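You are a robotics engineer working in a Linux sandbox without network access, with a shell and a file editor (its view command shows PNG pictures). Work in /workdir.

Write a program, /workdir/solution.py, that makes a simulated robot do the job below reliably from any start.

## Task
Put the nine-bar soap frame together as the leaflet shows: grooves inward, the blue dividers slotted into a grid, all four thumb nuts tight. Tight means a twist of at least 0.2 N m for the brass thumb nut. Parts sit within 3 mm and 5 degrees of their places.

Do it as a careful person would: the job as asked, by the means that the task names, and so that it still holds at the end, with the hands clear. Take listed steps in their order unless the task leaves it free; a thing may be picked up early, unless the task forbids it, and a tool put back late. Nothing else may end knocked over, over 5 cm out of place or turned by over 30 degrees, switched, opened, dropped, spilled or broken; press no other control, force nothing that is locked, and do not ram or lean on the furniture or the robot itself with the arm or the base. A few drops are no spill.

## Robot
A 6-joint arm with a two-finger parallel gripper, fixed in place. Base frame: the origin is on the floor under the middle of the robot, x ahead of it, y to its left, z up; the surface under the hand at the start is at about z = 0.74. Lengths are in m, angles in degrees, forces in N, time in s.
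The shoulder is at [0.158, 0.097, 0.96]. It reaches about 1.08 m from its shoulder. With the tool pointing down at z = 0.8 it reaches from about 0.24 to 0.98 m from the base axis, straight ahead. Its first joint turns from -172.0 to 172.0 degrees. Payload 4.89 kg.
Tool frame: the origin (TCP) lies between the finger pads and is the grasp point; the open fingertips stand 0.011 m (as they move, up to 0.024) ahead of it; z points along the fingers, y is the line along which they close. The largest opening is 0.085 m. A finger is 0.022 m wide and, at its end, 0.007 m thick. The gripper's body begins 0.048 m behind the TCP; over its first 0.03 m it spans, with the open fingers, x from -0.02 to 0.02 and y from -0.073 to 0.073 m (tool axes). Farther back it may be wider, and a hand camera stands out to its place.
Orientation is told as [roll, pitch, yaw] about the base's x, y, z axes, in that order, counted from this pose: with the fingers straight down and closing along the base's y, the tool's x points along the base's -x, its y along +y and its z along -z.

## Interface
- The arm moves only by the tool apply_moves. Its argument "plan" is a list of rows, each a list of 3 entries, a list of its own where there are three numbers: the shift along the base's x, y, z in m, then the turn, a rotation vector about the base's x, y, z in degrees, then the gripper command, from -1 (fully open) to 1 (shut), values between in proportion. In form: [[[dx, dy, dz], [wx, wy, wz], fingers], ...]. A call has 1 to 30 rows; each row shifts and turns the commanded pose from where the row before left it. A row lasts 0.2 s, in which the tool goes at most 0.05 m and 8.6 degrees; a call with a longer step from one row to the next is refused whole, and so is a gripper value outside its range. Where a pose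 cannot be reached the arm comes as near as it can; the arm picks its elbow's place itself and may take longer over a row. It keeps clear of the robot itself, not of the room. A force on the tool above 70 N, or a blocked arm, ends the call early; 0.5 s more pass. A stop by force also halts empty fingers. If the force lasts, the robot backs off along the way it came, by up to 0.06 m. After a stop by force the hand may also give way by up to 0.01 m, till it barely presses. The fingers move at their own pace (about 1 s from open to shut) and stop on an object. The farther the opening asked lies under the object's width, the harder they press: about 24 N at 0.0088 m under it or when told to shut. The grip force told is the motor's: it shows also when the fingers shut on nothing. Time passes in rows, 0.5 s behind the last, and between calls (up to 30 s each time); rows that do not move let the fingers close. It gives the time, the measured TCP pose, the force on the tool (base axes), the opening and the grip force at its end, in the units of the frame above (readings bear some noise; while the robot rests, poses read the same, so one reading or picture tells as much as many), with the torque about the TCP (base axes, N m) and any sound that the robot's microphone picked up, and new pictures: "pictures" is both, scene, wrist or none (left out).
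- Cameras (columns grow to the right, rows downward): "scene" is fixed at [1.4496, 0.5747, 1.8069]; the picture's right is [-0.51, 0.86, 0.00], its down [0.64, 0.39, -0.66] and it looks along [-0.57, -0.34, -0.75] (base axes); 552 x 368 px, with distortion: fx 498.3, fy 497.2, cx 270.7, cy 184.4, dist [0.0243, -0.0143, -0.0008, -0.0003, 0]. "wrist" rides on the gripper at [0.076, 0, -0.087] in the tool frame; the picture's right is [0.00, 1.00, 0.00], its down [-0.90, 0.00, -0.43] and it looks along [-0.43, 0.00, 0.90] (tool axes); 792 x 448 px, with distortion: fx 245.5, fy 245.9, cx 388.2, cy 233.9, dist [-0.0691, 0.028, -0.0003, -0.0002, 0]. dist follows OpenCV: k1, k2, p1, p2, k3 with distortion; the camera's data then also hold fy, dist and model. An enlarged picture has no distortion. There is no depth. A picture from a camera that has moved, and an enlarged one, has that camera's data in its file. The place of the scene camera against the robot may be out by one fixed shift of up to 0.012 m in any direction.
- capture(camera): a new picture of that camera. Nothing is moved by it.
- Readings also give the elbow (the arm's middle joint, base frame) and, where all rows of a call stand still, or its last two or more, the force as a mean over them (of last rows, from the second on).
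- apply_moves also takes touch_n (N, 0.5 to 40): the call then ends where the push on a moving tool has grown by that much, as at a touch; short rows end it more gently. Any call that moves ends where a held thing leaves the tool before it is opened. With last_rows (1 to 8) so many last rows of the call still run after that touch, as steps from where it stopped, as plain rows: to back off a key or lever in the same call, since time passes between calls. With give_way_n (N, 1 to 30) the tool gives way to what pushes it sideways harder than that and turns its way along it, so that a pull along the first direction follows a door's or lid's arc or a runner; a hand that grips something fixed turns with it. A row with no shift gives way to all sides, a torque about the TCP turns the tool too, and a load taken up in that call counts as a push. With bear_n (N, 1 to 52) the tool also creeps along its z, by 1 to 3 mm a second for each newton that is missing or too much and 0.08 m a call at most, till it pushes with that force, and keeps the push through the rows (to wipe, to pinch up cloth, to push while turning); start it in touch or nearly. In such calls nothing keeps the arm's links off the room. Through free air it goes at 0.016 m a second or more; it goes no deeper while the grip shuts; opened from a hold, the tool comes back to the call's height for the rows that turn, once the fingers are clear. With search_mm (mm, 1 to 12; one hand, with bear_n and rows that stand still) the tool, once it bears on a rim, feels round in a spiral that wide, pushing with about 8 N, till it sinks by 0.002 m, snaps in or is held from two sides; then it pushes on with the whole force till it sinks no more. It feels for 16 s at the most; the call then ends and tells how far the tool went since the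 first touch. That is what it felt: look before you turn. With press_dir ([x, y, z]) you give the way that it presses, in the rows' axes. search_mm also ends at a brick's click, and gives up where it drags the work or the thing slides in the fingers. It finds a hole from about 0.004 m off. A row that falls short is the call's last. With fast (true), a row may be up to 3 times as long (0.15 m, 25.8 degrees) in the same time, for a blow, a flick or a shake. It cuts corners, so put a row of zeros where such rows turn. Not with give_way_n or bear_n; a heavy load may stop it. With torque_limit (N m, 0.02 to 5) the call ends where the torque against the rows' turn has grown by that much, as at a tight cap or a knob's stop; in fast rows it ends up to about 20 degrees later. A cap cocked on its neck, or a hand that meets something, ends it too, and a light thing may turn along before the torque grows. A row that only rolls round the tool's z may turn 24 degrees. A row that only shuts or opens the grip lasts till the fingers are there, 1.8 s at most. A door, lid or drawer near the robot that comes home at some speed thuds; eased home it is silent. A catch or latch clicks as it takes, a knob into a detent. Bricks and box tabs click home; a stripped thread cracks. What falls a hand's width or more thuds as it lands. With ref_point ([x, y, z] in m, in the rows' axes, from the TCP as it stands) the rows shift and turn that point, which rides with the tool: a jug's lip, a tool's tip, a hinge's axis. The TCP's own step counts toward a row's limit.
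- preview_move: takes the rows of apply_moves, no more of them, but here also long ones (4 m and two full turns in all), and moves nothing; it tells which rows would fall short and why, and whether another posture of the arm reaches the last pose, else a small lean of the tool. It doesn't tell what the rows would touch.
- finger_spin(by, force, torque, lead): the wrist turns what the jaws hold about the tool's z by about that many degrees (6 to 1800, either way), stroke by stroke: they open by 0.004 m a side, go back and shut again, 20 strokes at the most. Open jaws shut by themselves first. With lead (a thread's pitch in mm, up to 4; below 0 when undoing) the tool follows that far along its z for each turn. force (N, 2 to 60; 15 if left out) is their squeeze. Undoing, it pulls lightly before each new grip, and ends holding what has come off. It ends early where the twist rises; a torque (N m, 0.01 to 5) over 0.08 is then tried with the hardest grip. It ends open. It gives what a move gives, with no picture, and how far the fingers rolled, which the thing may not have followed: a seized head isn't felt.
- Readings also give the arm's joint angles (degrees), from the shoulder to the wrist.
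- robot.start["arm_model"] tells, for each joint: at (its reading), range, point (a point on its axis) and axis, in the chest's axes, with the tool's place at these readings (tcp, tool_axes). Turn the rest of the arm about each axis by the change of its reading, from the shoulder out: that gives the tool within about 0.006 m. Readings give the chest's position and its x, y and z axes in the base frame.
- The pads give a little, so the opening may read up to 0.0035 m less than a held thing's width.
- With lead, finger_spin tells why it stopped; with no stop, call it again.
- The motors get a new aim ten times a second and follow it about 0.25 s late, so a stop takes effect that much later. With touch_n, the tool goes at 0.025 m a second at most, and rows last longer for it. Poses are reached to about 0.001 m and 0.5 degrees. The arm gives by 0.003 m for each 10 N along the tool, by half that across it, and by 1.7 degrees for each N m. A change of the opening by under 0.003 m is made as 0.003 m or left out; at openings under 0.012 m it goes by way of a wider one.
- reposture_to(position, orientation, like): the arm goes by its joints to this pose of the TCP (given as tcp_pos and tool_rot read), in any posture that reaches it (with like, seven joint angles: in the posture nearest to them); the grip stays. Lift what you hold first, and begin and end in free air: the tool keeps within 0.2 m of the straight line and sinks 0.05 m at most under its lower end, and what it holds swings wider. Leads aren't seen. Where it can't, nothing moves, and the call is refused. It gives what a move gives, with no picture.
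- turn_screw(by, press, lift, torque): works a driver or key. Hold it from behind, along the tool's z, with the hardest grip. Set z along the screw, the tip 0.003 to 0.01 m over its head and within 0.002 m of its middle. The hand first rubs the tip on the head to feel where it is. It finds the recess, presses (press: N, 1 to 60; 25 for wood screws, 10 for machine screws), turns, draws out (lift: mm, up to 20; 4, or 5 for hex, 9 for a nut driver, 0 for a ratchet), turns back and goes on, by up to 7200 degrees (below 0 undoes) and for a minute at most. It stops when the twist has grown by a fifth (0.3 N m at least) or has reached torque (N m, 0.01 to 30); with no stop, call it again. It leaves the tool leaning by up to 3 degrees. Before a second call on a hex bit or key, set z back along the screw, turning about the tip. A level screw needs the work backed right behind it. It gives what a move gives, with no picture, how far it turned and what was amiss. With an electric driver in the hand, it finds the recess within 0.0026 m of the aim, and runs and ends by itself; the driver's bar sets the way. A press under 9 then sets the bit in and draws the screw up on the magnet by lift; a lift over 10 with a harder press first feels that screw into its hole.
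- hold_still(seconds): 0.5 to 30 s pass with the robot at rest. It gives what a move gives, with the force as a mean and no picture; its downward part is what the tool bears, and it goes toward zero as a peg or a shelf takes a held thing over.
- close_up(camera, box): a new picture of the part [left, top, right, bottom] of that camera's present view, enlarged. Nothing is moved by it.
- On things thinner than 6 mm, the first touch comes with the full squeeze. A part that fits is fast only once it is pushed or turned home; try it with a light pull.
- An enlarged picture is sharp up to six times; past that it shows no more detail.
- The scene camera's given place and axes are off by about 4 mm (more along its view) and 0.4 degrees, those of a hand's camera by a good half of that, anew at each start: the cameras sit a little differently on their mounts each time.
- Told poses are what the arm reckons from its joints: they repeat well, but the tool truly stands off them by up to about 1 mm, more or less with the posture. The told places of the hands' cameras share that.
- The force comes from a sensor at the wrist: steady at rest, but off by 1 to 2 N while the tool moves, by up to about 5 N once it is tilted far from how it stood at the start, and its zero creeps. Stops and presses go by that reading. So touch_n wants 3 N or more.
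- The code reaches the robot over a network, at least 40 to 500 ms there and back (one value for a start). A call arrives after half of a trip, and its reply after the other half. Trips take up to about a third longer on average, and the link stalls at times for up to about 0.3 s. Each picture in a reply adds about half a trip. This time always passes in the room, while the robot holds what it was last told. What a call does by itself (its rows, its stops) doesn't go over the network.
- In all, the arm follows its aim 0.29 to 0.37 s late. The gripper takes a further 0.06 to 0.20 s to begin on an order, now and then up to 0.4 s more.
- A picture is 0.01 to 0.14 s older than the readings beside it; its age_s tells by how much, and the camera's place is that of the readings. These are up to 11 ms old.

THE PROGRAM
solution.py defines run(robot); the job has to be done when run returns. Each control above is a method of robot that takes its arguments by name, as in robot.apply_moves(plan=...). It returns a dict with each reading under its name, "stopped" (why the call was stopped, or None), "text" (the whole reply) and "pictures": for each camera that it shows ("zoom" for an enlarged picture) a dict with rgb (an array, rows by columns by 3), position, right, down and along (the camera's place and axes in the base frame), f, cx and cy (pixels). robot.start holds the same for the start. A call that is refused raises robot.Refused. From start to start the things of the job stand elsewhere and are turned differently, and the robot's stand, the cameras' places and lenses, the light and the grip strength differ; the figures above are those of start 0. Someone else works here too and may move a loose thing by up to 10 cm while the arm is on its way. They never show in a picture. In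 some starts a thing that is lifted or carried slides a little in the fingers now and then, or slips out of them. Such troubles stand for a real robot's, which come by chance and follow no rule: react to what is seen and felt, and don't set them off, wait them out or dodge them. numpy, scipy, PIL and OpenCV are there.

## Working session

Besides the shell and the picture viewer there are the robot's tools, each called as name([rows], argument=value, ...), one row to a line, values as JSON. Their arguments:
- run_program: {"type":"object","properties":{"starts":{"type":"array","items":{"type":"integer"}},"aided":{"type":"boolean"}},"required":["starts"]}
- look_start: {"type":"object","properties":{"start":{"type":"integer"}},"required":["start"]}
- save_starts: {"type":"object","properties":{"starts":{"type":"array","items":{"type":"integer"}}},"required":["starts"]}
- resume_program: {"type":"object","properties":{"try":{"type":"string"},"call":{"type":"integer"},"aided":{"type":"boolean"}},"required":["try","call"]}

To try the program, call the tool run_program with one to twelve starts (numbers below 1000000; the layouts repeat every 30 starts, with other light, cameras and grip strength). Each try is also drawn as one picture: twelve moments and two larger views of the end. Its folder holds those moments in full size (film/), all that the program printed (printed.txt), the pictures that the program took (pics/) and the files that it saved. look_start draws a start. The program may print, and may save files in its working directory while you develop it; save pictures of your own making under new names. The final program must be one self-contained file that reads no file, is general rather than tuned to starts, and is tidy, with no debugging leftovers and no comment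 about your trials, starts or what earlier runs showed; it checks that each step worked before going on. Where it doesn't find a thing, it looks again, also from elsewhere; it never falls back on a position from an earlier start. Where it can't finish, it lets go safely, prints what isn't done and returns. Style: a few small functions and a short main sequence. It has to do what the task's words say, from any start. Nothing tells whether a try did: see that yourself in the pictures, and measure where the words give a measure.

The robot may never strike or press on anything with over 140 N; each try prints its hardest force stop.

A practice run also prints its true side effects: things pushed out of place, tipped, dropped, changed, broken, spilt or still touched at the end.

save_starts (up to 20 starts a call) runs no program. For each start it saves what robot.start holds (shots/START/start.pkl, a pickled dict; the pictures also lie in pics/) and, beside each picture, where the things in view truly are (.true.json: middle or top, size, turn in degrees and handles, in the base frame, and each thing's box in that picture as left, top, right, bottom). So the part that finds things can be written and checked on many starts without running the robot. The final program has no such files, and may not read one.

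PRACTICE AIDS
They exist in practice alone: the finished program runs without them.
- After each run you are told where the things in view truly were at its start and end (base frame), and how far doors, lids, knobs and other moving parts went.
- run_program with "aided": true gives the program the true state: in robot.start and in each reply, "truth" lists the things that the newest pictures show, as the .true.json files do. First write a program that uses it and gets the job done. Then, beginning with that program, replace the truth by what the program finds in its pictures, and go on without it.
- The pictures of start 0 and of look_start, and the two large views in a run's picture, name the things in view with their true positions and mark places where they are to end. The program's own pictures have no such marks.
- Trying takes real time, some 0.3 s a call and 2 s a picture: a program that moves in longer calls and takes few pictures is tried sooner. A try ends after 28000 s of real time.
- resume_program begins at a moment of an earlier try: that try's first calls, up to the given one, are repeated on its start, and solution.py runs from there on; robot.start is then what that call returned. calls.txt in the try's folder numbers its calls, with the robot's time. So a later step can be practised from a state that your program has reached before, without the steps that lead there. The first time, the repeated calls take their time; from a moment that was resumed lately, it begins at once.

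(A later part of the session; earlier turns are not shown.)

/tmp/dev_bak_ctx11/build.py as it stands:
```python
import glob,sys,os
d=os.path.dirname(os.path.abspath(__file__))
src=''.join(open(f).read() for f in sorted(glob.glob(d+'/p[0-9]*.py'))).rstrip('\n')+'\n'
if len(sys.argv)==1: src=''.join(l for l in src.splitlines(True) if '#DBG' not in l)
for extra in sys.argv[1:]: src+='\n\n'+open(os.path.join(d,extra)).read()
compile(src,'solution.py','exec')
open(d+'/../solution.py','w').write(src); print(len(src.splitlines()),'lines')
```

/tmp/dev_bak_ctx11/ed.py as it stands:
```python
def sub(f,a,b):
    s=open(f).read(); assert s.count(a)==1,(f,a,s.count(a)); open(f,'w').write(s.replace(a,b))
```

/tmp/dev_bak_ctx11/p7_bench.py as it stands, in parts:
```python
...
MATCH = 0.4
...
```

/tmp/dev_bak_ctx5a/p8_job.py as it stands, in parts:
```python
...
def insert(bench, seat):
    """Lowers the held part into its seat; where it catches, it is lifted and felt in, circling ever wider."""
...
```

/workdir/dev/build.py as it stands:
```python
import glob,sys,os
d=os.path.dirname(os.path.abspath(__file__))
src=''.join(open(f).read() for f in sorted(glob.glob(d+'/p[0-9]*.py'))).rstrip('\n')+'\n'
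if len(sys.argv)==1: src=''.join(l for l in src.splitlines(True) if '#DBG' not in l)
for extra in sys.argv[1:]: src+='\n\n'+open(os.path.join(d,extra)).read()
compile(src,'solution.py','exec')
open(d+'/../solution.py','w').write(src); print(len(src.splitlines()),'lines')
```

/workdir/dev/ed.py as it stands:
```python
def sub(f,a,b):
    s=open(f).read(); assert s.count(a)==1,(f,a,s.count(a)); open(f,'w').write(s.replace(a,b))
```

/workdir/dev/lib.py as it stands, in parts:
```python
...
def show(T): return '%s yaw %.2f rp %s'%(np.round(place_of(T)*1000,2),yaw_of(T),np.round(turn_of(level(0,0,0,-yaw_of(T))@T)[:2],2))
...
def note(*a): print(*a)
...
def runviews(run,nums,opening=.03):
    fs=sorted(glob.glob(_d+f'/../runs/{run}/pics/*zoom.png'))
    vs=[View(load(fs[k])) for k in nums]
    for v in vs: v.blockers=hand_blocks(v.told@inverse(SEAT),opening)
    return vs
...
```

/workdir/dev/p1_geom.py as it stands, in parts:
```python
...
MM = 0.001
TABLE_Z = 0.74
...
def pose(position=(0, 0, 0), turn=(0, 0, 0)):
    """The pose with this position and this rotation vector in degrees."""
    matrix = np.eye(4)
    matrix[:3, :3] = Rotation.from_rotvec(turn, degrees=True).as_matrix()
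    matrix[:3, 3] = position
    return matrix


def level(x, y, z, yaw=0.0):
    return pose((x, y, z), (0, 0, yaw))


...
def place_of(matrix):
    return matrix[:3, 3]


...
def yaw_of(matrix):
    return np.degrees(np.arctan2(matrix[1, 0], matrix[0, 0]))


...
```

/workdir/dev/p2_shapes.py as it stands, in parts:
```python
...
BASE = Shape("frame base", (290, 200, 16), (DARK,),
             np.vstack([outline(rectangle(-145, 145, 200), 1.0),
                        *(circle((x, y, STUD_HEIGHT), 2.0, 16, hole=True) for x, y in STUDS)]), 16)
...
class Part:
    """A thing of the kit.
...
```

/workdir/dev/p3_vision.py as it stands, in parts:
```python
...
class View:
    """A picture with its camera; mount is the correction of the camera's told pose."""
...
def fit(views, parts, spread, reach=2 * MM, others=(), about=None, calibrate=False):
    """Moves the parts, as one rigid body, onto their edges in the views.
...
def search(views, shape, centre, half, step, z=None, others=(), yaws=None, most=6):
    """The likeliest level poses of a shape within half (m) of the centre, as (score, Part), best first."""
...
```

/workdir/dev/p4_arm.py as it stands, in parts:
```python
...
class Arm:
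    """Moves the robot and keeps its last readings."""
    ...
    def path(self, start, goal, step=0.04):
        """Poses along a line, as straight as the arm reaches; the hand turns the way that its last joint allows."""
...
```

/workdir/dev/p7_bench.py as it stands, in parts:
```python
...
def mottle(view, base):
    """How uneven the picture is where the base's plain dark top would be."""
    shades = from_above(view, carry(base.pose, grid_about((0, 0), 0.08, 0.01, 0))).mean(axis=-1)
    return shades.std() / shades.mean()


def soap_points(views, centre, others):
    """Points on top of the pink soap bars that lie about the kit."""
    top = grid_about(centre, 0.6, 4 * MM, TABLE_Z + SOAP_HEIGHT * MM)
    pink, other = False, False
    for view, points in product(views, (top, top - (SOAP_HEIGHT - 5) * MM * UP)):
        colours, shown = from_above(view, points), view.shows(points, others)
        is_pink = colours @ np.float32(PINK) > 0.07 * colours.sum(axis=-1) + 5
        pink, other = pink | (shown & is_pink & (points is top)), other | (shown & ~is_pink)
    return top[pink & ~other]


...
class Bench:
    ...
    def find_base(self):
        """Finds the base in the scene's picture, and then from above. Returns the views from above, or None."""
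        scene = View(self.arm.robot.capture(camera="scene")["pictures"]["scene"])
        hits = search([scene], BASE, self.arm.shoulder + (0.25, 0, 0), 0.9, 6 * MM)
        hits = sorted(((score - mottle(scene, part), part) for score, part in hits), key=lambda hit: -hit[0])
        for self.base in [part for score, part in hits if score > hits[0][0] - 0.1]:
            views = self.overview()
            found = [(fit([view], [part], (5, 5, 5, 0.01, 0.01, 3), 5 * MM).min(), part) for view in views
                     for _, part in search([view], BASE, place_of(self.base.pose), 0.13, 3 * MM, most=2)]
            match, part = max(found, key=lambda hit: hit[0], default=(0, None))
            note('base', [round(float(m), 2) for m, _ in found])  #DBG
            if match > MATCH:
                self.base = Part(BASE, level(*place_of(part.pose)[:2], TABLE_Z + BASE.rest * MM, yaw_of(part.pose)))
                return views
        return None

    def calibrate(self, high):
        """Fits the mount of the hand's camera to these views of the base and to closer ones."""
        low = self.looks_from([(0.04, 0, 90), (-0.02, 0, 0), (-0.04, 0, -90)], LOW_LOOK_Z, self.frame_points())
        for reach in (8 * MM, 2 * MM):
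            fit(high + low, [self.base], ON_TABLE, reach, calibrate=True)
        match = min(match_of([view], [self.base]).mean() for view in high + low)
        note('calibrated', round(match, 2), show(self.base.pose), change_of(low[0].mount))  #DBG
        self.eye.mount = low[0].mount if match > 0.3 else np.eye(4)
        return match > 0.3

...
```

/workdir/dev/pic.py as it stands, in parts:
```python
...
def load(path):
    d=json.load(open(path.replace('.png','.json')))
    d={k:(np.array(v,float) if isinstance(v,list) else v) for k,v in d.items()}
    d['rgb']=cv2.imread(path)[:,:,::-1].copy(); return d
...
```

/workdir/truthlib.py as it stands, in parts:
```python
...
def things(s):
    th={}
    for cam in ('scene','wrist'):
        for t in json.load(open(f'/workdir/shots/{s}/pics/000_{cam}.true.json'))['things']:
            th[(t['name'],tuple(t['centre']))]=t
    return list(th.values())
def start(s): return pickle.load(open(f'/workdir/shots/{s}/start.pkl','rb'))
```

```bash
cd /workdir/dev; export OMP_NUM_THREADS=1 OPENBLAS_NUM_THREADS=1; ls ../runs | tr '\n' ' '; cat > t27.py <<'EOF'
exec(open('lib.py').read())
import sys,json,pickle; sys.path.insert(0,'..'); from truthlib import start,things
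def pic(f): j=json.load(open(f[:-3]+'json')); j['rgb']=cv2.imread(f)[...,::-1]; return j
seen=set(); out={}
runs=sorted(glob.glob('../runs/*_start*'))[::-1]
for d in runs:
    run=os.path.basename(d); s=int(run.split('start')[1])
    sc=sorted(glob.glob(d+'/pics/00[1-4]_scene.png'))
    if s in seen or not sc or len(glob.glob(d+'/pics/*zoom.png'))<6 or int(run[:3])<12: continue
    seen.add(s)
    if len(seen)%2!=int(sys.argv[1]): continue
    st=start(s%30)
    class R: pass
    r=R(); r.start=st; arm=Arm(r)
    true=np.array([t for t in things(s%30) if t['name']=='frame base'][0]['centre'])
    scene=View(pic(sc[0]))
    hits=search([scene],BASE,arm.shoulder+(0.25,0,0),0.9,6*MM)
    hits=sorted(((a-mottle(scene,p),p) for a,p in hits),key=lambda h:-h[0])
    vs=runviews(run,range(3)); rows=[]
    for v in vs:
        for a,p in search([v],BASE,place_of(hits[0][1].pose),0.13,3*MM,most=2):
            m=fit([v],[p],(5,5,5,.01,.01,3),5*MM)
            per=[]
            for w in vs:
                q=Part(BASE,p.pose); mm=fit([w],[q],(5,5,5,.01,.01,3),8*MM); per.append((mm.mean(),mm.min(),mottle(w,q)))
            rows.append((np.linalg.norm(place_of(p.pose)[:2]-true[:2])/MM,a,m.mean(),m.min(),mottle(v,p),*np.mean(per,axis=0)))
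    out[run]=(np.array(rows),[(a,np.linalg.norm(place_of(p.pose)[:2]-true[:2])/MM) for a,p in hits])
pickle.dump(out,open(f'/tmp/base{sys.argv[1]}.pkl','wb'))
EOF
(python3 t27.py 0 & python3 t27.py 1; wait) 2>&1 | tail; cat > /tmp/ev.py <<'EOF'
import pickle,numpy as np
np.set_printoptions(precision=2,suppress=True,linewidth=200)
o={**pickle.load(open('/tmp/base0.pkl','rb')),**pickle.load(open('/tmp/base1.pkl','rb'))}
print(len(o))
for name,f in dict(old=lambda r:r[:,3],own=lambda r:r[:,1]+r[:,2]-2*r[:,4],own2=lambda r:r[:,1]+r[:,3]/2-2*r[:,4],joint=lambda r:r[:,5]-2*r[:,7],joint2=lambda r:r[:,1]+r[:,5]-2*r[:,7]).items():
    ms=[]
    for run,(r,h) in o.items():
        s=f(r); g=r[:,0]<10
        ms.append((round(s[g].max()-s[~g].max(),2) if g.any() and (~g).any() else (-9 if not g.any() else 9),run,round(s.max(),2),round(s[~g].max(),2) if (~g).any() else 0))
    print(name,sorted(ms)[:5],'min best',min(m[2] for m in ms),'max wrong',max(m[3] for m in ms))
print(sorted((round(h[0][0]-max([a for a,d in h if d>40],default=0),2),round(h[0][1]),run) for run,(r,h) in o.items())[:8], max(h[0][1] for r,h in o.values()))
print(sorted(((r[:,0]<10).sum(),run) for run,(r,h) in o.items())[:8])
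EOF
python3 /tmp/ev.py
```

```text
002_start1 004_start3 005_start0 006_start0 007_start0 008_start0 008_start1 008_start2 008_start3 008_start4 008_start5 008_start6 008_start7 008_start8 008_start9 009_start19 010_start19 011_start19 012_start19 013_start19 014_start19 015_start19 016_start19 017_start19 018_start19 019_start19 020_start0 020_start16 020_start2 020_start3 021_start16 022_start0 023_start0 023_start1 023_start10 023_start12 023_start16 023_start18 023_start2 023_start27 023_start3 023_start6 023_start7 023_start9 024_start0 024_start1 024_start12 024_start16 024_start18 024_start19 024_start2 024_start25 024_start27 024_start3 024_start6 024_start9 025_start0 025_start1 025_start11 025_start12 025_start17 025_start2 025_start3 025_start4 025_start5 025_start6 025_start8 025_start9 026_start0 026_start1 026_start10 026_start11 026_start16 026_start17 026_start18 026_start2 026_start25 026_start3 026_start4 026_start7 027_start0 027_start12 027_start13 027_start14 027_start19 027_start20 027_start21 027_start28 027_start4 027_start5 027_start6 027_start7 028_start21 028_start6 029_start43 029_start44 029_start45 029_start48 029_start50 029_start52 029_start53 029_start54 029_start55 029_start56 029_start57 029_start59 031_start60 031_start61 031_start62 031_start63 031_start64 031_start65 031_start66 031_start67 031_start68 031_start69 031_start70 031_start71 033_start65 033_start66 033_start67 033_start71 034_start66 034_start72 034_start73 034_start74 034_start75 034_start76 034_start77 034_start78 034_start79 034_start80 034_start81 034_start82 59
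old [(-9, '027_start28', np.float64(0.34), np.float64(0.34)), (np.float64(-0.13), '034_start77', np.float64(0.7), np.float64(0.7)), (np.float64(0.18), '031_start62', np.float64(0.62), np.float64(0.45)), (np.float64(0.2), '026_start10', np.float64(0.6), np.float64(0.4)), (np.float64(0.22), '031_start69', np.float64(0.65), np.float64(0.43))] min best 0.34 max wrong 0.7
own [(-9, '027_start28', np.float64(0.99), np.float64(0.99)), (np.float64(0.26), '034_start77', np.float64(1.28), np.float64(1.03)), (np.float64(0.27), '034_start78', np.float64(1.36), np.float64(1.09)), (np.float64(0.38), '026_start10', np.float64(1.3), np.float64(0.92)), (np.float64(0.38), '029_start54', np.float64(1.21), np.float64(0.83))] min best 0.99 max wrong 1.09
own2 [(-9, '027_start28', np.float64(0.59), np.float64(0.59)), (np.float64(0.14), '034_start77', np.float64(0.82), np.float64(0.68)), (np.float64(0.22), '034_start78', np.float64(0.88), np.float64(0.65)), (np.float64(0.3), '026_start10', np.float64(0.82), np.float64(0.52)), (np.float64(0.3), '029_start54', np.float64(0.74), np.float64(0.44))] min best 0.59 max wrong 0.68
joint [(-9, '027_start28', np.float64(0.35), np.float64(0.35)), (np.float64(0.21), '034_start78', np.float64(0.71), np.float64(0.5)), (np.float64(0.28), '034_start77', np.float64(0.66), np.float64(0.39)), (np.float64(0.29), '029_start54', np.float64(0.64), np.float64(0.34)), (np.float64(0.31), '026_start10', np.float64(0.67), np.float64(0.36))] min best 0.35 max wrong 0.5
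joint2 [(-9, '027_start28', np.float64(0.96), np.float64(0.96)), (np.float64(0.23), '034_start78', np.float64(1.33), np.float64(1.1)), (np.float64(0.29), '034_start77', np.float64(1.28), np.float64(0.99)), (np.float64(0.32), '029_start54', np.float64(1.21), np.float64(0.89)), (np.float64(0.37), '026_start10', np.float64(1.29), np.float64(0.92))] min best 0.96 max wrong 1.1
[(np.float64(0.14), 8, '029_start45'), (np.float64(0.16), 7, '034_start75'), (np.float64(0.2), 12, '031_start64'), (np.float64(0.21), 14, '026_start10'), (np.float64(0.21), 18, '026_start2'), (np.float64(0.22), 14, '027_start4'), (np.float64(0.23), 7, '034_start74'), (np.float64(0.24), 14, '029_start54')] 28.555910071296992
[(np.int64(0), '027_start28'), (np.int64(1), '034_start77'), (np.int64(2), '026_start10'), (np.int64(2), '029_start54'), (np.int64(2), '031_start70'), (np.int64(2), '034_start78'), (np.int64(3), '024_start27'), (np.int64(3), '025_start8')]
```

```bash
cd /workdir; head -5 runs/027_start28/log.txt | cut -c1-200; python3 - <<'EOF'
import pickle,numpy as np
np.set_printoptions(precision=2,suppress=True,linewidth=200)
o={**pickle.load(open('/tmp/base0.pkl','rb')),**pickle.load(open('/tmp/base1.pkl','rb'))}
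print(o['027_start28']); print(o['034_start78'][0]); print(o['034_start77'][0])
EOF
ls runs/027_start28/pics | head -20; cat runs/027_start28/calls.txt | head -12; grep -h calibrated runs/0[23]*/log.txt | awk '{print $3}' | sort -n | head -30 | tr '\n' ' '
```

```text
[3]   TRUE new divider holder [0.756, 0.062, 0.752] -44.0 tilt 0 [0.74, 0.764]
[15]   TRUE new leaflet [0.862, 0.43, 0.873] -39.0 tilt 0 [0.74, 1.005]
[20] calibrated 0.71 [583.1 216.  756. ] yaw 132.89 [-1.17 -1.81 -1.5  -0.42 -0.39  0.05]
[20] leaflet [(0.74, '[876.2 424.4 740. ] yaw -39.11'), (0.66, '[440.4  75.5 740. ] yaw 133.89')]
[20] search long wall [(1.72, '[473.  355.8 790. ] yaw -135.26'), (1.71, '[380.2 359.2 790. ] yaw -137.54'), (0.62, '[ 475.2 -373.8  790. ] yaw 134.71')]
(array([[ 32.79,   0.59,   0.47,   0.15,   0.09,   0.48,   0.16,   0.07],
       [143.59,   0.43,   0.46,   0.34,   0.17,   0.52,   0.43,   0.17],
       [ 29.58,   0.61,   0.48,   0.15,   0.07,   0.49,   0.18,   0.07],
       [143.95,   0.34,   0.46,   0.2 ,   0.28,   0.38,   0.15,   0.3 ],
       [ 39.09,   0.6 ,   0.5 ,   0.2 ,   0.06,   0.48,   0.15,   0.07],
       [134.24,   0.45,   0.41,   0.29,   0.15,   0.44,   0.24,   0.17]]), [(np.float64(0.6541071608662605), np.float64(26.70599183703903)), (np.float64(0.31129276752471924), np.float64(160.93852863748938)), (np.float64(0.21961426734924316), np.float64(711.5751611741376)), (np.float64(0.2075354903936386), np.float64(774.4164319021129)), (np.float64(0.18306311964988708), np.float64(493.49205667366124)), (np.float64(0.04524266719818115), np.float64(755.5739606418421))])
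[[  4.26   0.61   0.82   0.69   0.07   0.71   0.59   0.06]
 [152.67   0.21   0.16   0.     0.26   0.18   0.03   0.26]
 [ 15.23   0.6    0.61   0.35   0.06   0.62   0.36   0.06]
 [162.48   0.23   0.17   0.01   0.25   0.19   0.04   0.25]
 [  3.42   0.62   0.83   0.7    0.05   0.83   0.69   0.06]
 [157.29   0.21   0.1    0.     0.25   0.18   0.04   0.25]]
[[ 66.27   0.6    0.56   0.42   0.07   0.51   0.27   0.06]
 [102.55   0.5    0.4    0.16   0.17   0.39   0.16   0.18]
 [ 46.68   0.58   0.44   0.16   0.06   0.46   0.17   0.06]
 [120.67   0.42   0.74   0.7    0.17   0.44   0.25   0.13]
 [  2.49   0.61   0.76   0.58   0.04   0.77   0.59   0.05]
 [180.98   0.46   0.3    0.25   0.17   0.4    0.26   0.21]]
000_scene.json
000_scene.png
000_wrist.json
000_wrist.png
002_scene.json
002_scene.png
005_zoom.json
005_zoom.png
007_zoom.json
007_zoom.png
010_zoom.json
010_zoom.png
012_zoom.json
012_zoom.png
015_zoom.json
015_zoom.png
017_zoom.json
017_zoom.png
020_zoom.json
020_zoom.png
1 1.6 s apply_moves
2 1.9 s capture
3 8.4 s apply_moves
4 8.7 s close_up
5 13.0 s apply_moves
6 13.3 s close_up
7 17.6 s apply_moves
8 17.9 s close_up
9 21.7 s apply_moves
10 21.9 s close_up
11 26.4 s apply_moves
12 26.8 s close_up
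[0.7121212121212122, [0.7196969696969697, [0.7348484848484849, [0.7348484848484849, [0.7424242424242424, [0.75, [0.9015151515151515, [0.9541984732824428, 0.24 0.27 0.27 0.28 0.35 0.45 0.48 0.5 0.57 0.63 0.65 0.7 0.7 0.71 0.71 0.71 0.72 0.73 0.74 0.74 0.74 0.74 
```

```bash
cd /workdir/dev; export OMP_NUM_THREADS=1 OPENBLAS_NUM_THREADS=1; cat > /tmp/e2.py <<'EOF'
from ed import sub
sub('p7_bench.py', '''def soap_points(''', '''def base_near(views, guess):
    """The likeliest base near the guess, with its score. Things that stand at its ends blur where these lie."""
    def scored(start):
        trials = [Part(BASE, start) for _ in views]
        scores = [fit([view], [trial], (5, 5, 5, 0.01, 0.01, 3), 8 * MM).mean() - 2 * mottle(view, trial)
                  for view, trial in zip(views, trials)]
        return np.mean(scores), trials[np.argmax(scores)].pose

    hits = [scored(part.pose) for view in views for _, part in search([view], BASE, guess, 0.13, 3 * MM, most=2)]
    _, best = max(hits, key=lambda hit: hit[0], default=(0, pose(guess)))
    score, best = max((scored(best @ pose((x * MM, 0, 0))) for x in range(-72, 73, 12)), key=lambda hit: hit[0])
    return score, Part(BASE, level(*place_of(best)[:2], TABLE_Z + BASE.rest * MM, yaw_of(best)))


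def soap_points(''')
sub('p7_bench.py', '''            found = [(fit([view], [part], (5, 5, 5, 0.01, 0.01, 3), 5 * MM).min(), part) for view in views
                     for _, part in search([view], BASE, place_of(self.base.pose), 0.13, 3 * MM, most=2)]
            match, part = max(found, key=lambda hit: hit[0], default=(0, None))
            note('base', [round(float(m), 2) for m, _ in found])  #DBG
            if match > MATCH:
                self.base = Part(BASE, level(*place_of(part.pose)[:2], TABLE_Z + BASE.rest * MM, yaw_of(part.pose)))
                return views
''', '''            score, self.base = base_near(views, place_of(self.base.pose))
            note('base', round(score, 2), show(self.base.pose))  #DBG
            if score > MATCH:
                return views
''')
EOF
PYTHONPATH=. python3 /tmp/e2.py; cat > t28.py <<'EOF'
exec(open('lib.py').read())
import sys,json,pickle,time; sys.path.insert(0,'..'); from truthlib import start,things
def pic(f): j=json.load(open(f[:-3]+'json')); j['rgb']=cv2.imread(f)[...,::-1]; return j
seen=set(); out={}
runs=sorted(glob.glob('../runs/*_start*'))[::-1]
for d in runs:
    run=os.path.basename(d); s=int(run.split('start')[1])
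    sc=sorted(glob.glob(d+'/pics/00[1-4]_scene.png'))
    if s in seen or not sc or len(glob.glob(d+'/pics/*zoom.png'))<6 or int(run[:3])<12: continue
    seen.add(s)
    if len(seen)%2!=int(sys.argv[1]): continue
    st=start(s%30)
    class R: pass
    r=R(); r.start=st; arm=Arm(r)
    true=np.array([t for t in things(s%30) if t['name']=='frame base'][0]['centre'])
    scene=View(pic(sc[0]))
    hits=search([scene],BASE,arm.shoulder+(0.25,0,0),0.9,6*MM)
    hits=sorted(((a-mottle(scene,p),p) for a,p in hits),key=lambda h:-h[0])
    vs=runviews(run,range(3)); t=time.time()
    score,p=base_near(vs,place_of(hits[0][1].pose))
    print('%.2f %5.1f mm %s %.1fs'%(score,np.linalg.norm(place_of(p.pose)[:2]-true[:2])/MM,run,time.time()-t),flush=True)
EOF
(python3 t28.py 0 & python3 t28.py 1; wait) 2>&1 > /tmp/o.txt; sort -n /tmp/o.txt | head -8; sort -k2 -n -r /tmp/o.txt | head -6; wc -l /tmp/o.txt
```

```text
0.46   7.9 mm 029_start56 3.1s
0.52   3.2 mm 024_start27 3.0s
0.56   2.6 mm 027_start14 2.8s
0.56   4.6 mm 029_start53 2.6s
0.56   6.7 mm 031_start69 3.2s
0.57   4.4 mm 029_start45 2.8s
0.59   1.5 mm 034_start75 3.2s
0.59   2.2 mm 025_start9 3.2s
0.46   7.9 mm 029_start56 3.1s
0.56   6.7 mm 031_start69 3.2s
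0.72   5.4 mm 029_start48 2.6s
0.63   5.4 mm 031_start60 3.1s
0.79   4.7 mm 027_start7 3.0s
0.69   4.7 mm 026_start16 3.3s
59 /tmp/o.txt
```

```bash
cd /workdir/dev; export OMP_NUM_THREADS=1 OPENBLAS_NUM_THREADS=1; sed -i 's/            if score > MATCH:\n                return views/XX/' p7_bench.py; python3 - <<'EOF'
from ed import sub
sub('p7_bench.py','''            if score > MATCH:
                return views''','''            if score > 0.3:
                return views''')
EOF
grep -H calibrated ../runs/02[5-9]*/log.txt ../runs/03*/log.txt | awk '$3<0.66' | cut -c1-170
```

```text
../runs/034_start77/log.txt:[14] calibrated 0.28 [670.7 262.4 756. ] yaw 133.97 [ 1.12 -0.69 -3.31 -0.18  0.06  0.2 ]
../runs/034_start77/log.txt:[28] calibrated 0.27 [671.2 262.1 756. ] yaw 134.15 [ 1.53 -0.27 -3.25 -0.13  0.08  0.  ]
../runs/034_start77/log.txt:[42] calibrated 0.24 [692.2 240.2 756. ] yaw 133.92 [ 1.01 -0.57 -3.32 -0.16  0.09  0.26]
```

```bash
cd /workdir/dev; grep -H calibrated ../runs/0*/log.txt | awk '$3<0.72' | cut -c1-170; sed -n 293,342p ../runs/034_start72/log.txt | grep -v -E "^\[[0-9]+\]     " | cut -c1-200;  grep -E "^\[(42[1-3]|45[0-2])\]" ../runs/034_start72/replies.txt | cut -c1-420
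```

```text
../runs/023_start1/log.txt:[14] calibrated 0.27 [785.   22.8 756. ] yaw 0.57 [-1.12 -1.39 -3.8  -0.12  0.09 -0.29]
../runs/023_start10/log.txt:[14] calibrated 0.57 [653.  289.7 756. ] yaw 134.00 [ 0.69 -1.93 -3.54 -0.16  0.15  0.05]
../runs/023_start12/log.txt:[14] calibrated 0.45 [725.7  34.8 756. ] yaw 1.11 [ 0.16  1.76  0.22 -0.08 -0.22  0.3 ]
../runs/023_start16/log.txt:[14] calibrated 0.65 [ 500.6 -440.4  756. ] yaw 41.80 [-3.59  0.85 -3.06 -0.11 -0.1   0.01]
../runs/023_start18/log.txt:[14] calibrated 0.63 [419.8 607.  756. ] yaw 174.97 [-0.56  0.67 -4.26  0.11 -0.1  -0.48]
../runs/023_start2/log.txt:[14] calibrated 0.35 [728.3  42.2 756. ] yaw -0.06 [ 0.62 -1.18 -3.78 -0.11 -0.21  0.22]
../runs/023_start3/log.txt:[14] calibrated 0.48 [739.6  47.6 756. ] yaw -0.16 [ 0.62 -0.02  2.93 -0.18 -0.23  0.2 ]
../runs/023_start9/log.txt:[14] calibrated 0.5 [ 851.5 -107.2  756. ] yaw 0.48 [-1.7  -1.01  0.85 -0.03 -0.11 -0.48]
../runs/024_start1/log.txt:[14] calibrated 0.7 [785.   22.7 756. ] yaw 0.58 [-0.94 -1.05 -3.7  -0.08  0.07 -0.32]
../runs/025_start1/log.txt:[14] calibrated 0.71 [785.   22.8 756. ] yaw 0.35 [-0.68 -1.17 -3.73 -0.09 -0.02 -0.1 ]
../runs/026_start1/log.txt:[14] calibrated 0.71 [785.   22.9 756. ] yaw 0.54 [-0.82 -1.13 -3.74 -0.08  0.06 -0.28]
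../runs/027_start28/log.txt:[20] calibrated 0.71 [583.1 216.  756. ] yaw 132.89 [-1.17 -1.81 -1.5  -0.42 -0.39  0.05]
../runs/031_start62/log.txt:[14] calibrated 0.7 [727.6  42.1 756. ] yaw 179.81 [-0.39 -1.9   0.46 -0.3  -0.13 -0.13]
../runs/034_start77/log.txt:[14] calibrated 0.28 [670.7 262.4 756. ] yaw 133.97 [ 1.12 -0.69 -3.31 -0.18  0.06  0.2 ]
../runs/034_start77/log.txt:[28] calibrated 0.27 [671.2 262.1 756. ] yaw 134.15 [ 1.53 -0.27 -3.25 -0.13  0.08  0.  ]
../runs/034_start77/log.txt:[42] calibrated 0.24 [692.2 240.2 756. ] yaw 133.92 [ 1.01 -0.57 -3.32 -0.16  0.09  0.26]
[416] approach thumb nut (0, 0, -35) room 9 cost 145 0.65 [813.7 180.7 740. ] yaw 180.00 [-0.35 -0.91  0.  ] 0.0 w 26
[418] settle 1 [ 0.34 -0.04 -0.23 -0.06  0.1   0.05]
[420] approach thumb nut (0, 0, -35) room 9 cost 145 0.62 [813.4 180.5 740. ] yaw 180.00 [-0.31 -0.13  0.  ] -0.0 w 26
[421]   closed 0.0256 30.9 [-0.8, 1.3, 3.1] [0.12, -0.16, 0.13]
[422]   lifted 0.0256 None [-1.0, 0.7, 2.1] [0.15, -0.2, 0.12]
[422] set down thumb nut 162 [446.53 175.65 756.4 ] [-69.28 -69.28 -69.28]
[423] STOP stopped in row 3: the held thing left the tool; the commanded pose is now the measured one [0.7992, 0.1854, 0.8337] 0.0
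[423] TROUBLE the arm was stopped on its way: stopped in row 3: the held thing left the tool; the commanded pose is now the measured one
[429] frame [0.99 0.9 ] [ 1.17 -0.51  0.37 -0.   -0.   -0.01]
[435] outline 7 [  0.34  -1.02  -1.65 -10.66 -21.51 -87.65]
[435] stray nut [0.87 1.  ]
[441] outline 25 [-0.56  0.67 -3.96 14.94  7.7  24.85]
[441] stray nut [0.74 1.  ]
[441] found thumb nut [810.19 183.01 748.  ] [   0. -180.   -0.] 
[441] holder [0.9  0.91 0.53 0.44 0.5 ] [480.4  14.5 748. ] yaw 93.39
[444] approach thumb nut (0, 0, -30) room 9 cost 145 0.65 [809.6 182.4 740. ] yaw -180.00 [-0.6  -0.64 -0.  ] 0.0 w 26
[446] settle 1 [ 0.03  0.25  0.19 -0.15 -0.1  -0.09]
[448] approach thumb nut (0, 0, -30) room 9 cost 145 0.81 [809.5 182.  740. ] yaw 180.00 [-0.07 -0.34  0.  ] -0.0 w 26
[449]   closed 0.0256 30.7 [-0.6, 0.9, 2.9] [0.09, -0.17, 0.12]
[450]   lifted 0.0256 None [-0.5, 0.8, 1.3] [0.05, -0.11, 0.08]
[450] set down thumb nut 149 [446.53 175.65 756.4 ] [ 69.28 -69.28  69.28]
[452] STOP stopped in row 8: the held thing left the tool; the commanded pose is now the measured one [0.4471, 0.1956, 0.8032] 0.0
[452] SOUND ['heard: thud, thud']
[452] TROUBLE the arm was stopped on its way: stopped in row 8: the held thing left the tool; the commanded pose is now the measured one
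[453] SOUND ['heard: thud, thud, thud, thud']
[458] frame [0.99 0.91] [-0.09 -0.   -0.05 -0.    0.   -0.  ]
[488] holder [0.89 0.89 0.54 0.44 0.49] [480.2  14.4 748. ] yaw 93.38
[488] TROUBLE no thumb nut is to be seen
[421] apply_moves {} 1 cpu 80 time_s: 1302.2 | tcp_pos: [0.8166, 0.187, 0.7684] | tool_rot: [0.1, -34.9, -113.2] | ft_force: [-0.8, 1.3, 3.1] | mean force: [-0.81, 1.19, 2.94] | wrist_torque: [0.12, -0.16, 0.13] | grip_width: 0.0256 | gripper_force: 30.9 | joint angles: [12.3, 67.5, 0.0, 40.0, 85.5, 117.8, 131.0] | elbow: [0.442, 0.0909, 1.1221] | joints allow a turn about the tool's z of: [40.0, -300.0] | chest posi
[422] apply_moves {} 6 cpu 80 time_s: 1304.0 | tcp_pos: [0.8163, 0.1867, 0.7981] | tool_rot: [0.1, -34.9, -113.2] | ft_force: [-1.0, 0.7, 2.1] | mean force: [-1.18, 0.65, 2.0] | wrist_torque: [0.15, -0.2, 0.12] | grip_width: 0.0256 | gripper_force: 30.7 | joint angles: [12.3, 65.7, 0.0, 39.2, 82.9, 117.8, 131.0] | elbow: [0.4371, 0.0901, 1.1348] | joints allow a turn about the tool's z of: [40.0, -300.0] | chest posi
[423] apply_moves {} 26 cpu 84 time_s: 1308.6 | tcp_pos: [0.7992, 0.1854, 0.8337] | tool_rot: [-0.1, -30.9, -112.0] | ft_force: [-0.4, 0.8, 2.1] | wrist_torque: [0.08, -0.1, 0.08] | grip_width: 0.0 | gripper_force: 24.6 | joint angles: [11.8, 58.0, 0.0, 48.7, 88.2, 115.2, 128.0] | elbow: [0.411, 0.0801, 1.185] | joints allow a turn about the tool's z of: [40.0, -300.0] | chest position: [0.0001, 0.0, 0.9601] | chest 
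[450] apply_moves {} 6 cpu 90 time_s: 1365.0 | tcp_pos: [0.812, 0.1883, 0.7979] | tool_rot: [0.1, -30.1, -114.6] | ft_force: [-0.5, 0.8, 1.3] | mean force: [-0.66, 0.79, 1.56] | wrist_torque: [0.05, -0.11, 0.08] | grip_width: 0.0256 | gripper_force: 30.3 | joint angles: [11.4, 62.4, 0.0, 45.0, 88.7, 114.0, 130.0] | elbow: [0.4278, 0.081, 1.1569] | joints allow a turn about the tool's z of: [40.0, -300.0] | chest posi
[451] apply_moves {} 30 cpu 95 time_s: 1376.4 | tcp_pos: [0.5254, 0.1939, 0.8035] | tool_rot: [-0.2, 40.4, 45.7] | ft_force: [0.1, 0.4, 1.3] | wrist_torque: [0.14, -0.1, 0.05] | grip_width: 0.0256 | gripper_force: 31.3 | joint angles: [16.2, 37.1, 0.0, 92.9, 93.5, 108.7, -23.3] | elbow: [0.304, 0.0779, 1.299] | joints allow a turn about the tool's z of: [190.0, -150.0] | chest position: [0.0, 0.0, 0.9601] | chest axe
[452] apply_moves {} 12 cpu 95 time_s: 1378.7 | tcp_pos: [0.4471, 0.1956, 0.8032] | tool_rot: [-0.2, 59.8, 89.2] | ft_force: [-0.5, -0.3, 3.2] | wrist_torque: [0.46, -0.03, 0.1] | grip_width: 0.0 | gripper_force: 25.0 | joint angles: [32.3, 34.6, 0.0, 109.4, 101.0, 136.6, -37.9] | elbow: [0.26, 0.1351, 1.3101] | joints allow a turn about the tool's z of: [210.0, -130.0] | chest position: [-0.0001, 0.0, 0.9601] | ches
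```

View /workdir/runs/034_start72/film.png

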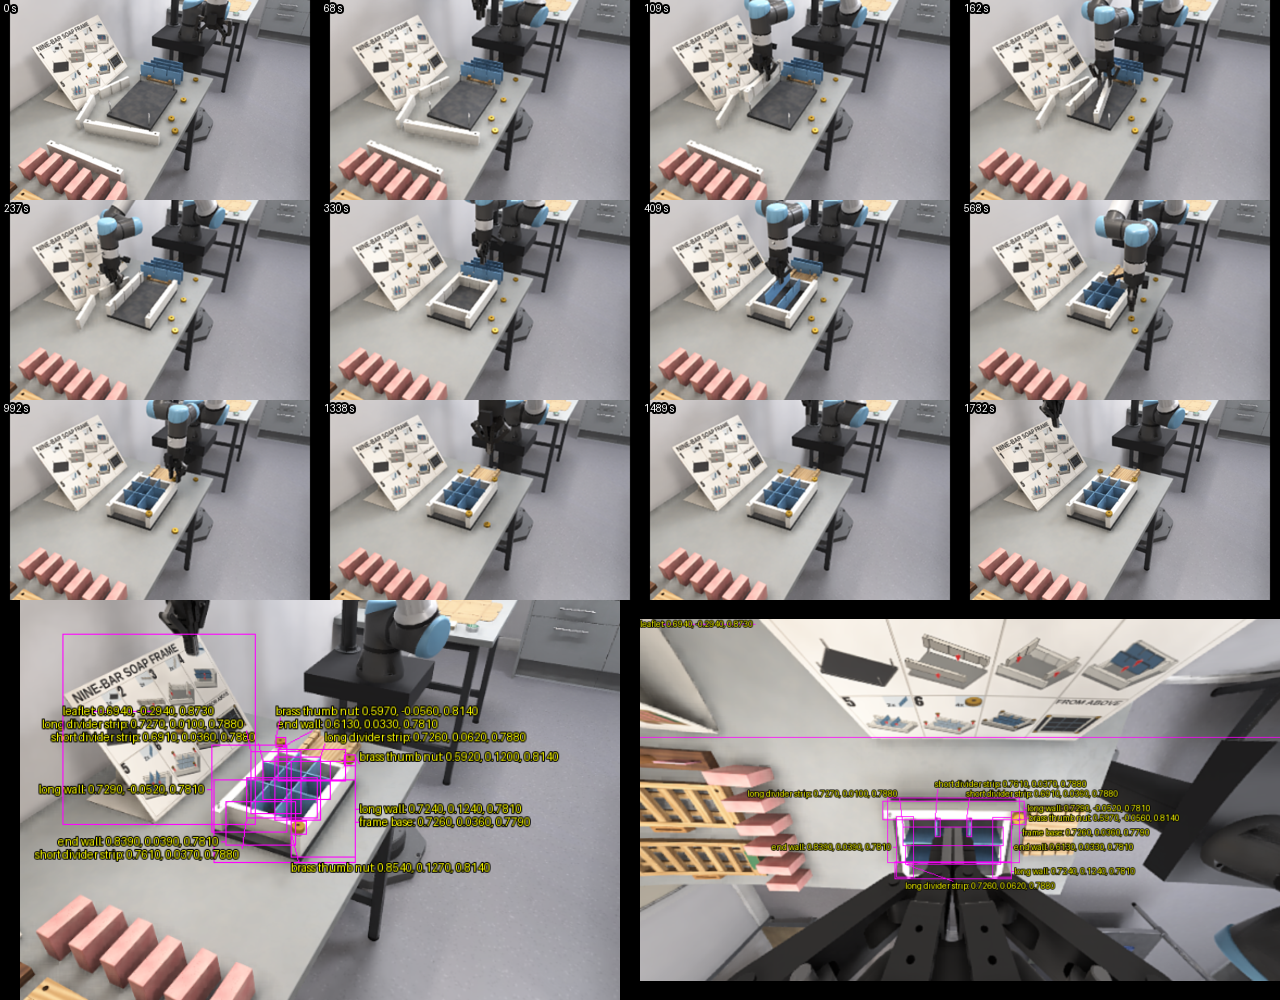

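```bash
cd /workdir/dev; python3 - <<'EOF'
from ed import sub
sub('p7_bench.py','''        self.eye.mount = low[0].mount if match > 0.3 else np.eye(4)
        return match > 0.3''','''        self.eye.mount = low[0].mount if match > MATCH else np.eye(4)
        return match > MATCH''')
EOF
python3 build.py; cp ../solution.py /tmp/final.py; python3 -m pyflakes /tmp/final.py 2>&1 | head; awk 'length>120{print FILENAME": "FNR": "length}' /tmp/final.py; python3 - <<'EOF'
import ast,re
src=open('/tmp/final.py').read(); t=ast.parse(src)
names=[]
for n in ast.walk(t):
    if isinstance(n,(ast.FunctionDef,ast.ClassDef)): names.append(n.name)
for n in t.body:
    if isinstance(n,ast.Assign):
        for tg in n.targets:
            names+= [x.id for x in ast.walk(tg) if isinstance(x,ast.Name)]
    if isinstance(n,(ast.Import,ast.ImportFrom)): names+=[a.asname or a.name for a in n.names]
print([n for n in names if len(re.findall(r'\b'+n+r'\b',src))<2])
for f in ast.walk(t):
    if isinstance(f,ast.FunctionDef):
        st={x.id for x in ast.walk(f) if isinstance(x,ast.Name) and isinstance(x.ctx,ast.Store)}|{a.arg for a in f.args.args}
        ld={x.id for x in ast.walk(f) if isinstance(x,ast.Name) and isinstance(x.ctx,ast.Load)}
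        if st-ld-{'_','self'}: print(f.name,st-ld-{'_','self'})
print(sorted(((f.end_lineno-f.lineno+1,f.name) for f in ast.walk(t) if isinstance(f,ast.FunctionDef)),reverse=True)[:12])
EOF
grep -n "#" /tmp/final.py | grep -v -- "-----"
```

```text
1954 lines
python3.13: No module named pyflakes
/tmp/final.py: 193: 122
/tmp/final.py: 335: 121
['run']
[(39, 'best_drag'), (28, 'grasps_of'), (25, 'fit'), (25, 'best_place'), (24, 'take'), (24, 'install'), (24, 'by_outline'), (22, 'search'), (22, 'screw_down'), (21, 'measure_grip'), (20, 'pick'), (19, 'set_down')]
137:TIGHT, TIGHT_ENOUGH = 0.35, 0.21  # N m: the twist aimed at, and the least that will do
138:MATCH, GOOD_MATCH = 0.4, 0.75  # shares of a part's edges that a picture bears out
139:TURNED_UP = 0.45  # A face that looks upward by this much is lit well enough to stand out.
885:        # The camera's told place is not quite in step with the tool's; what counts is the tool's.
904:PAD, PLAY = 11, 6  # mm: half the width of a finger, and the room between an open finger and the part
```

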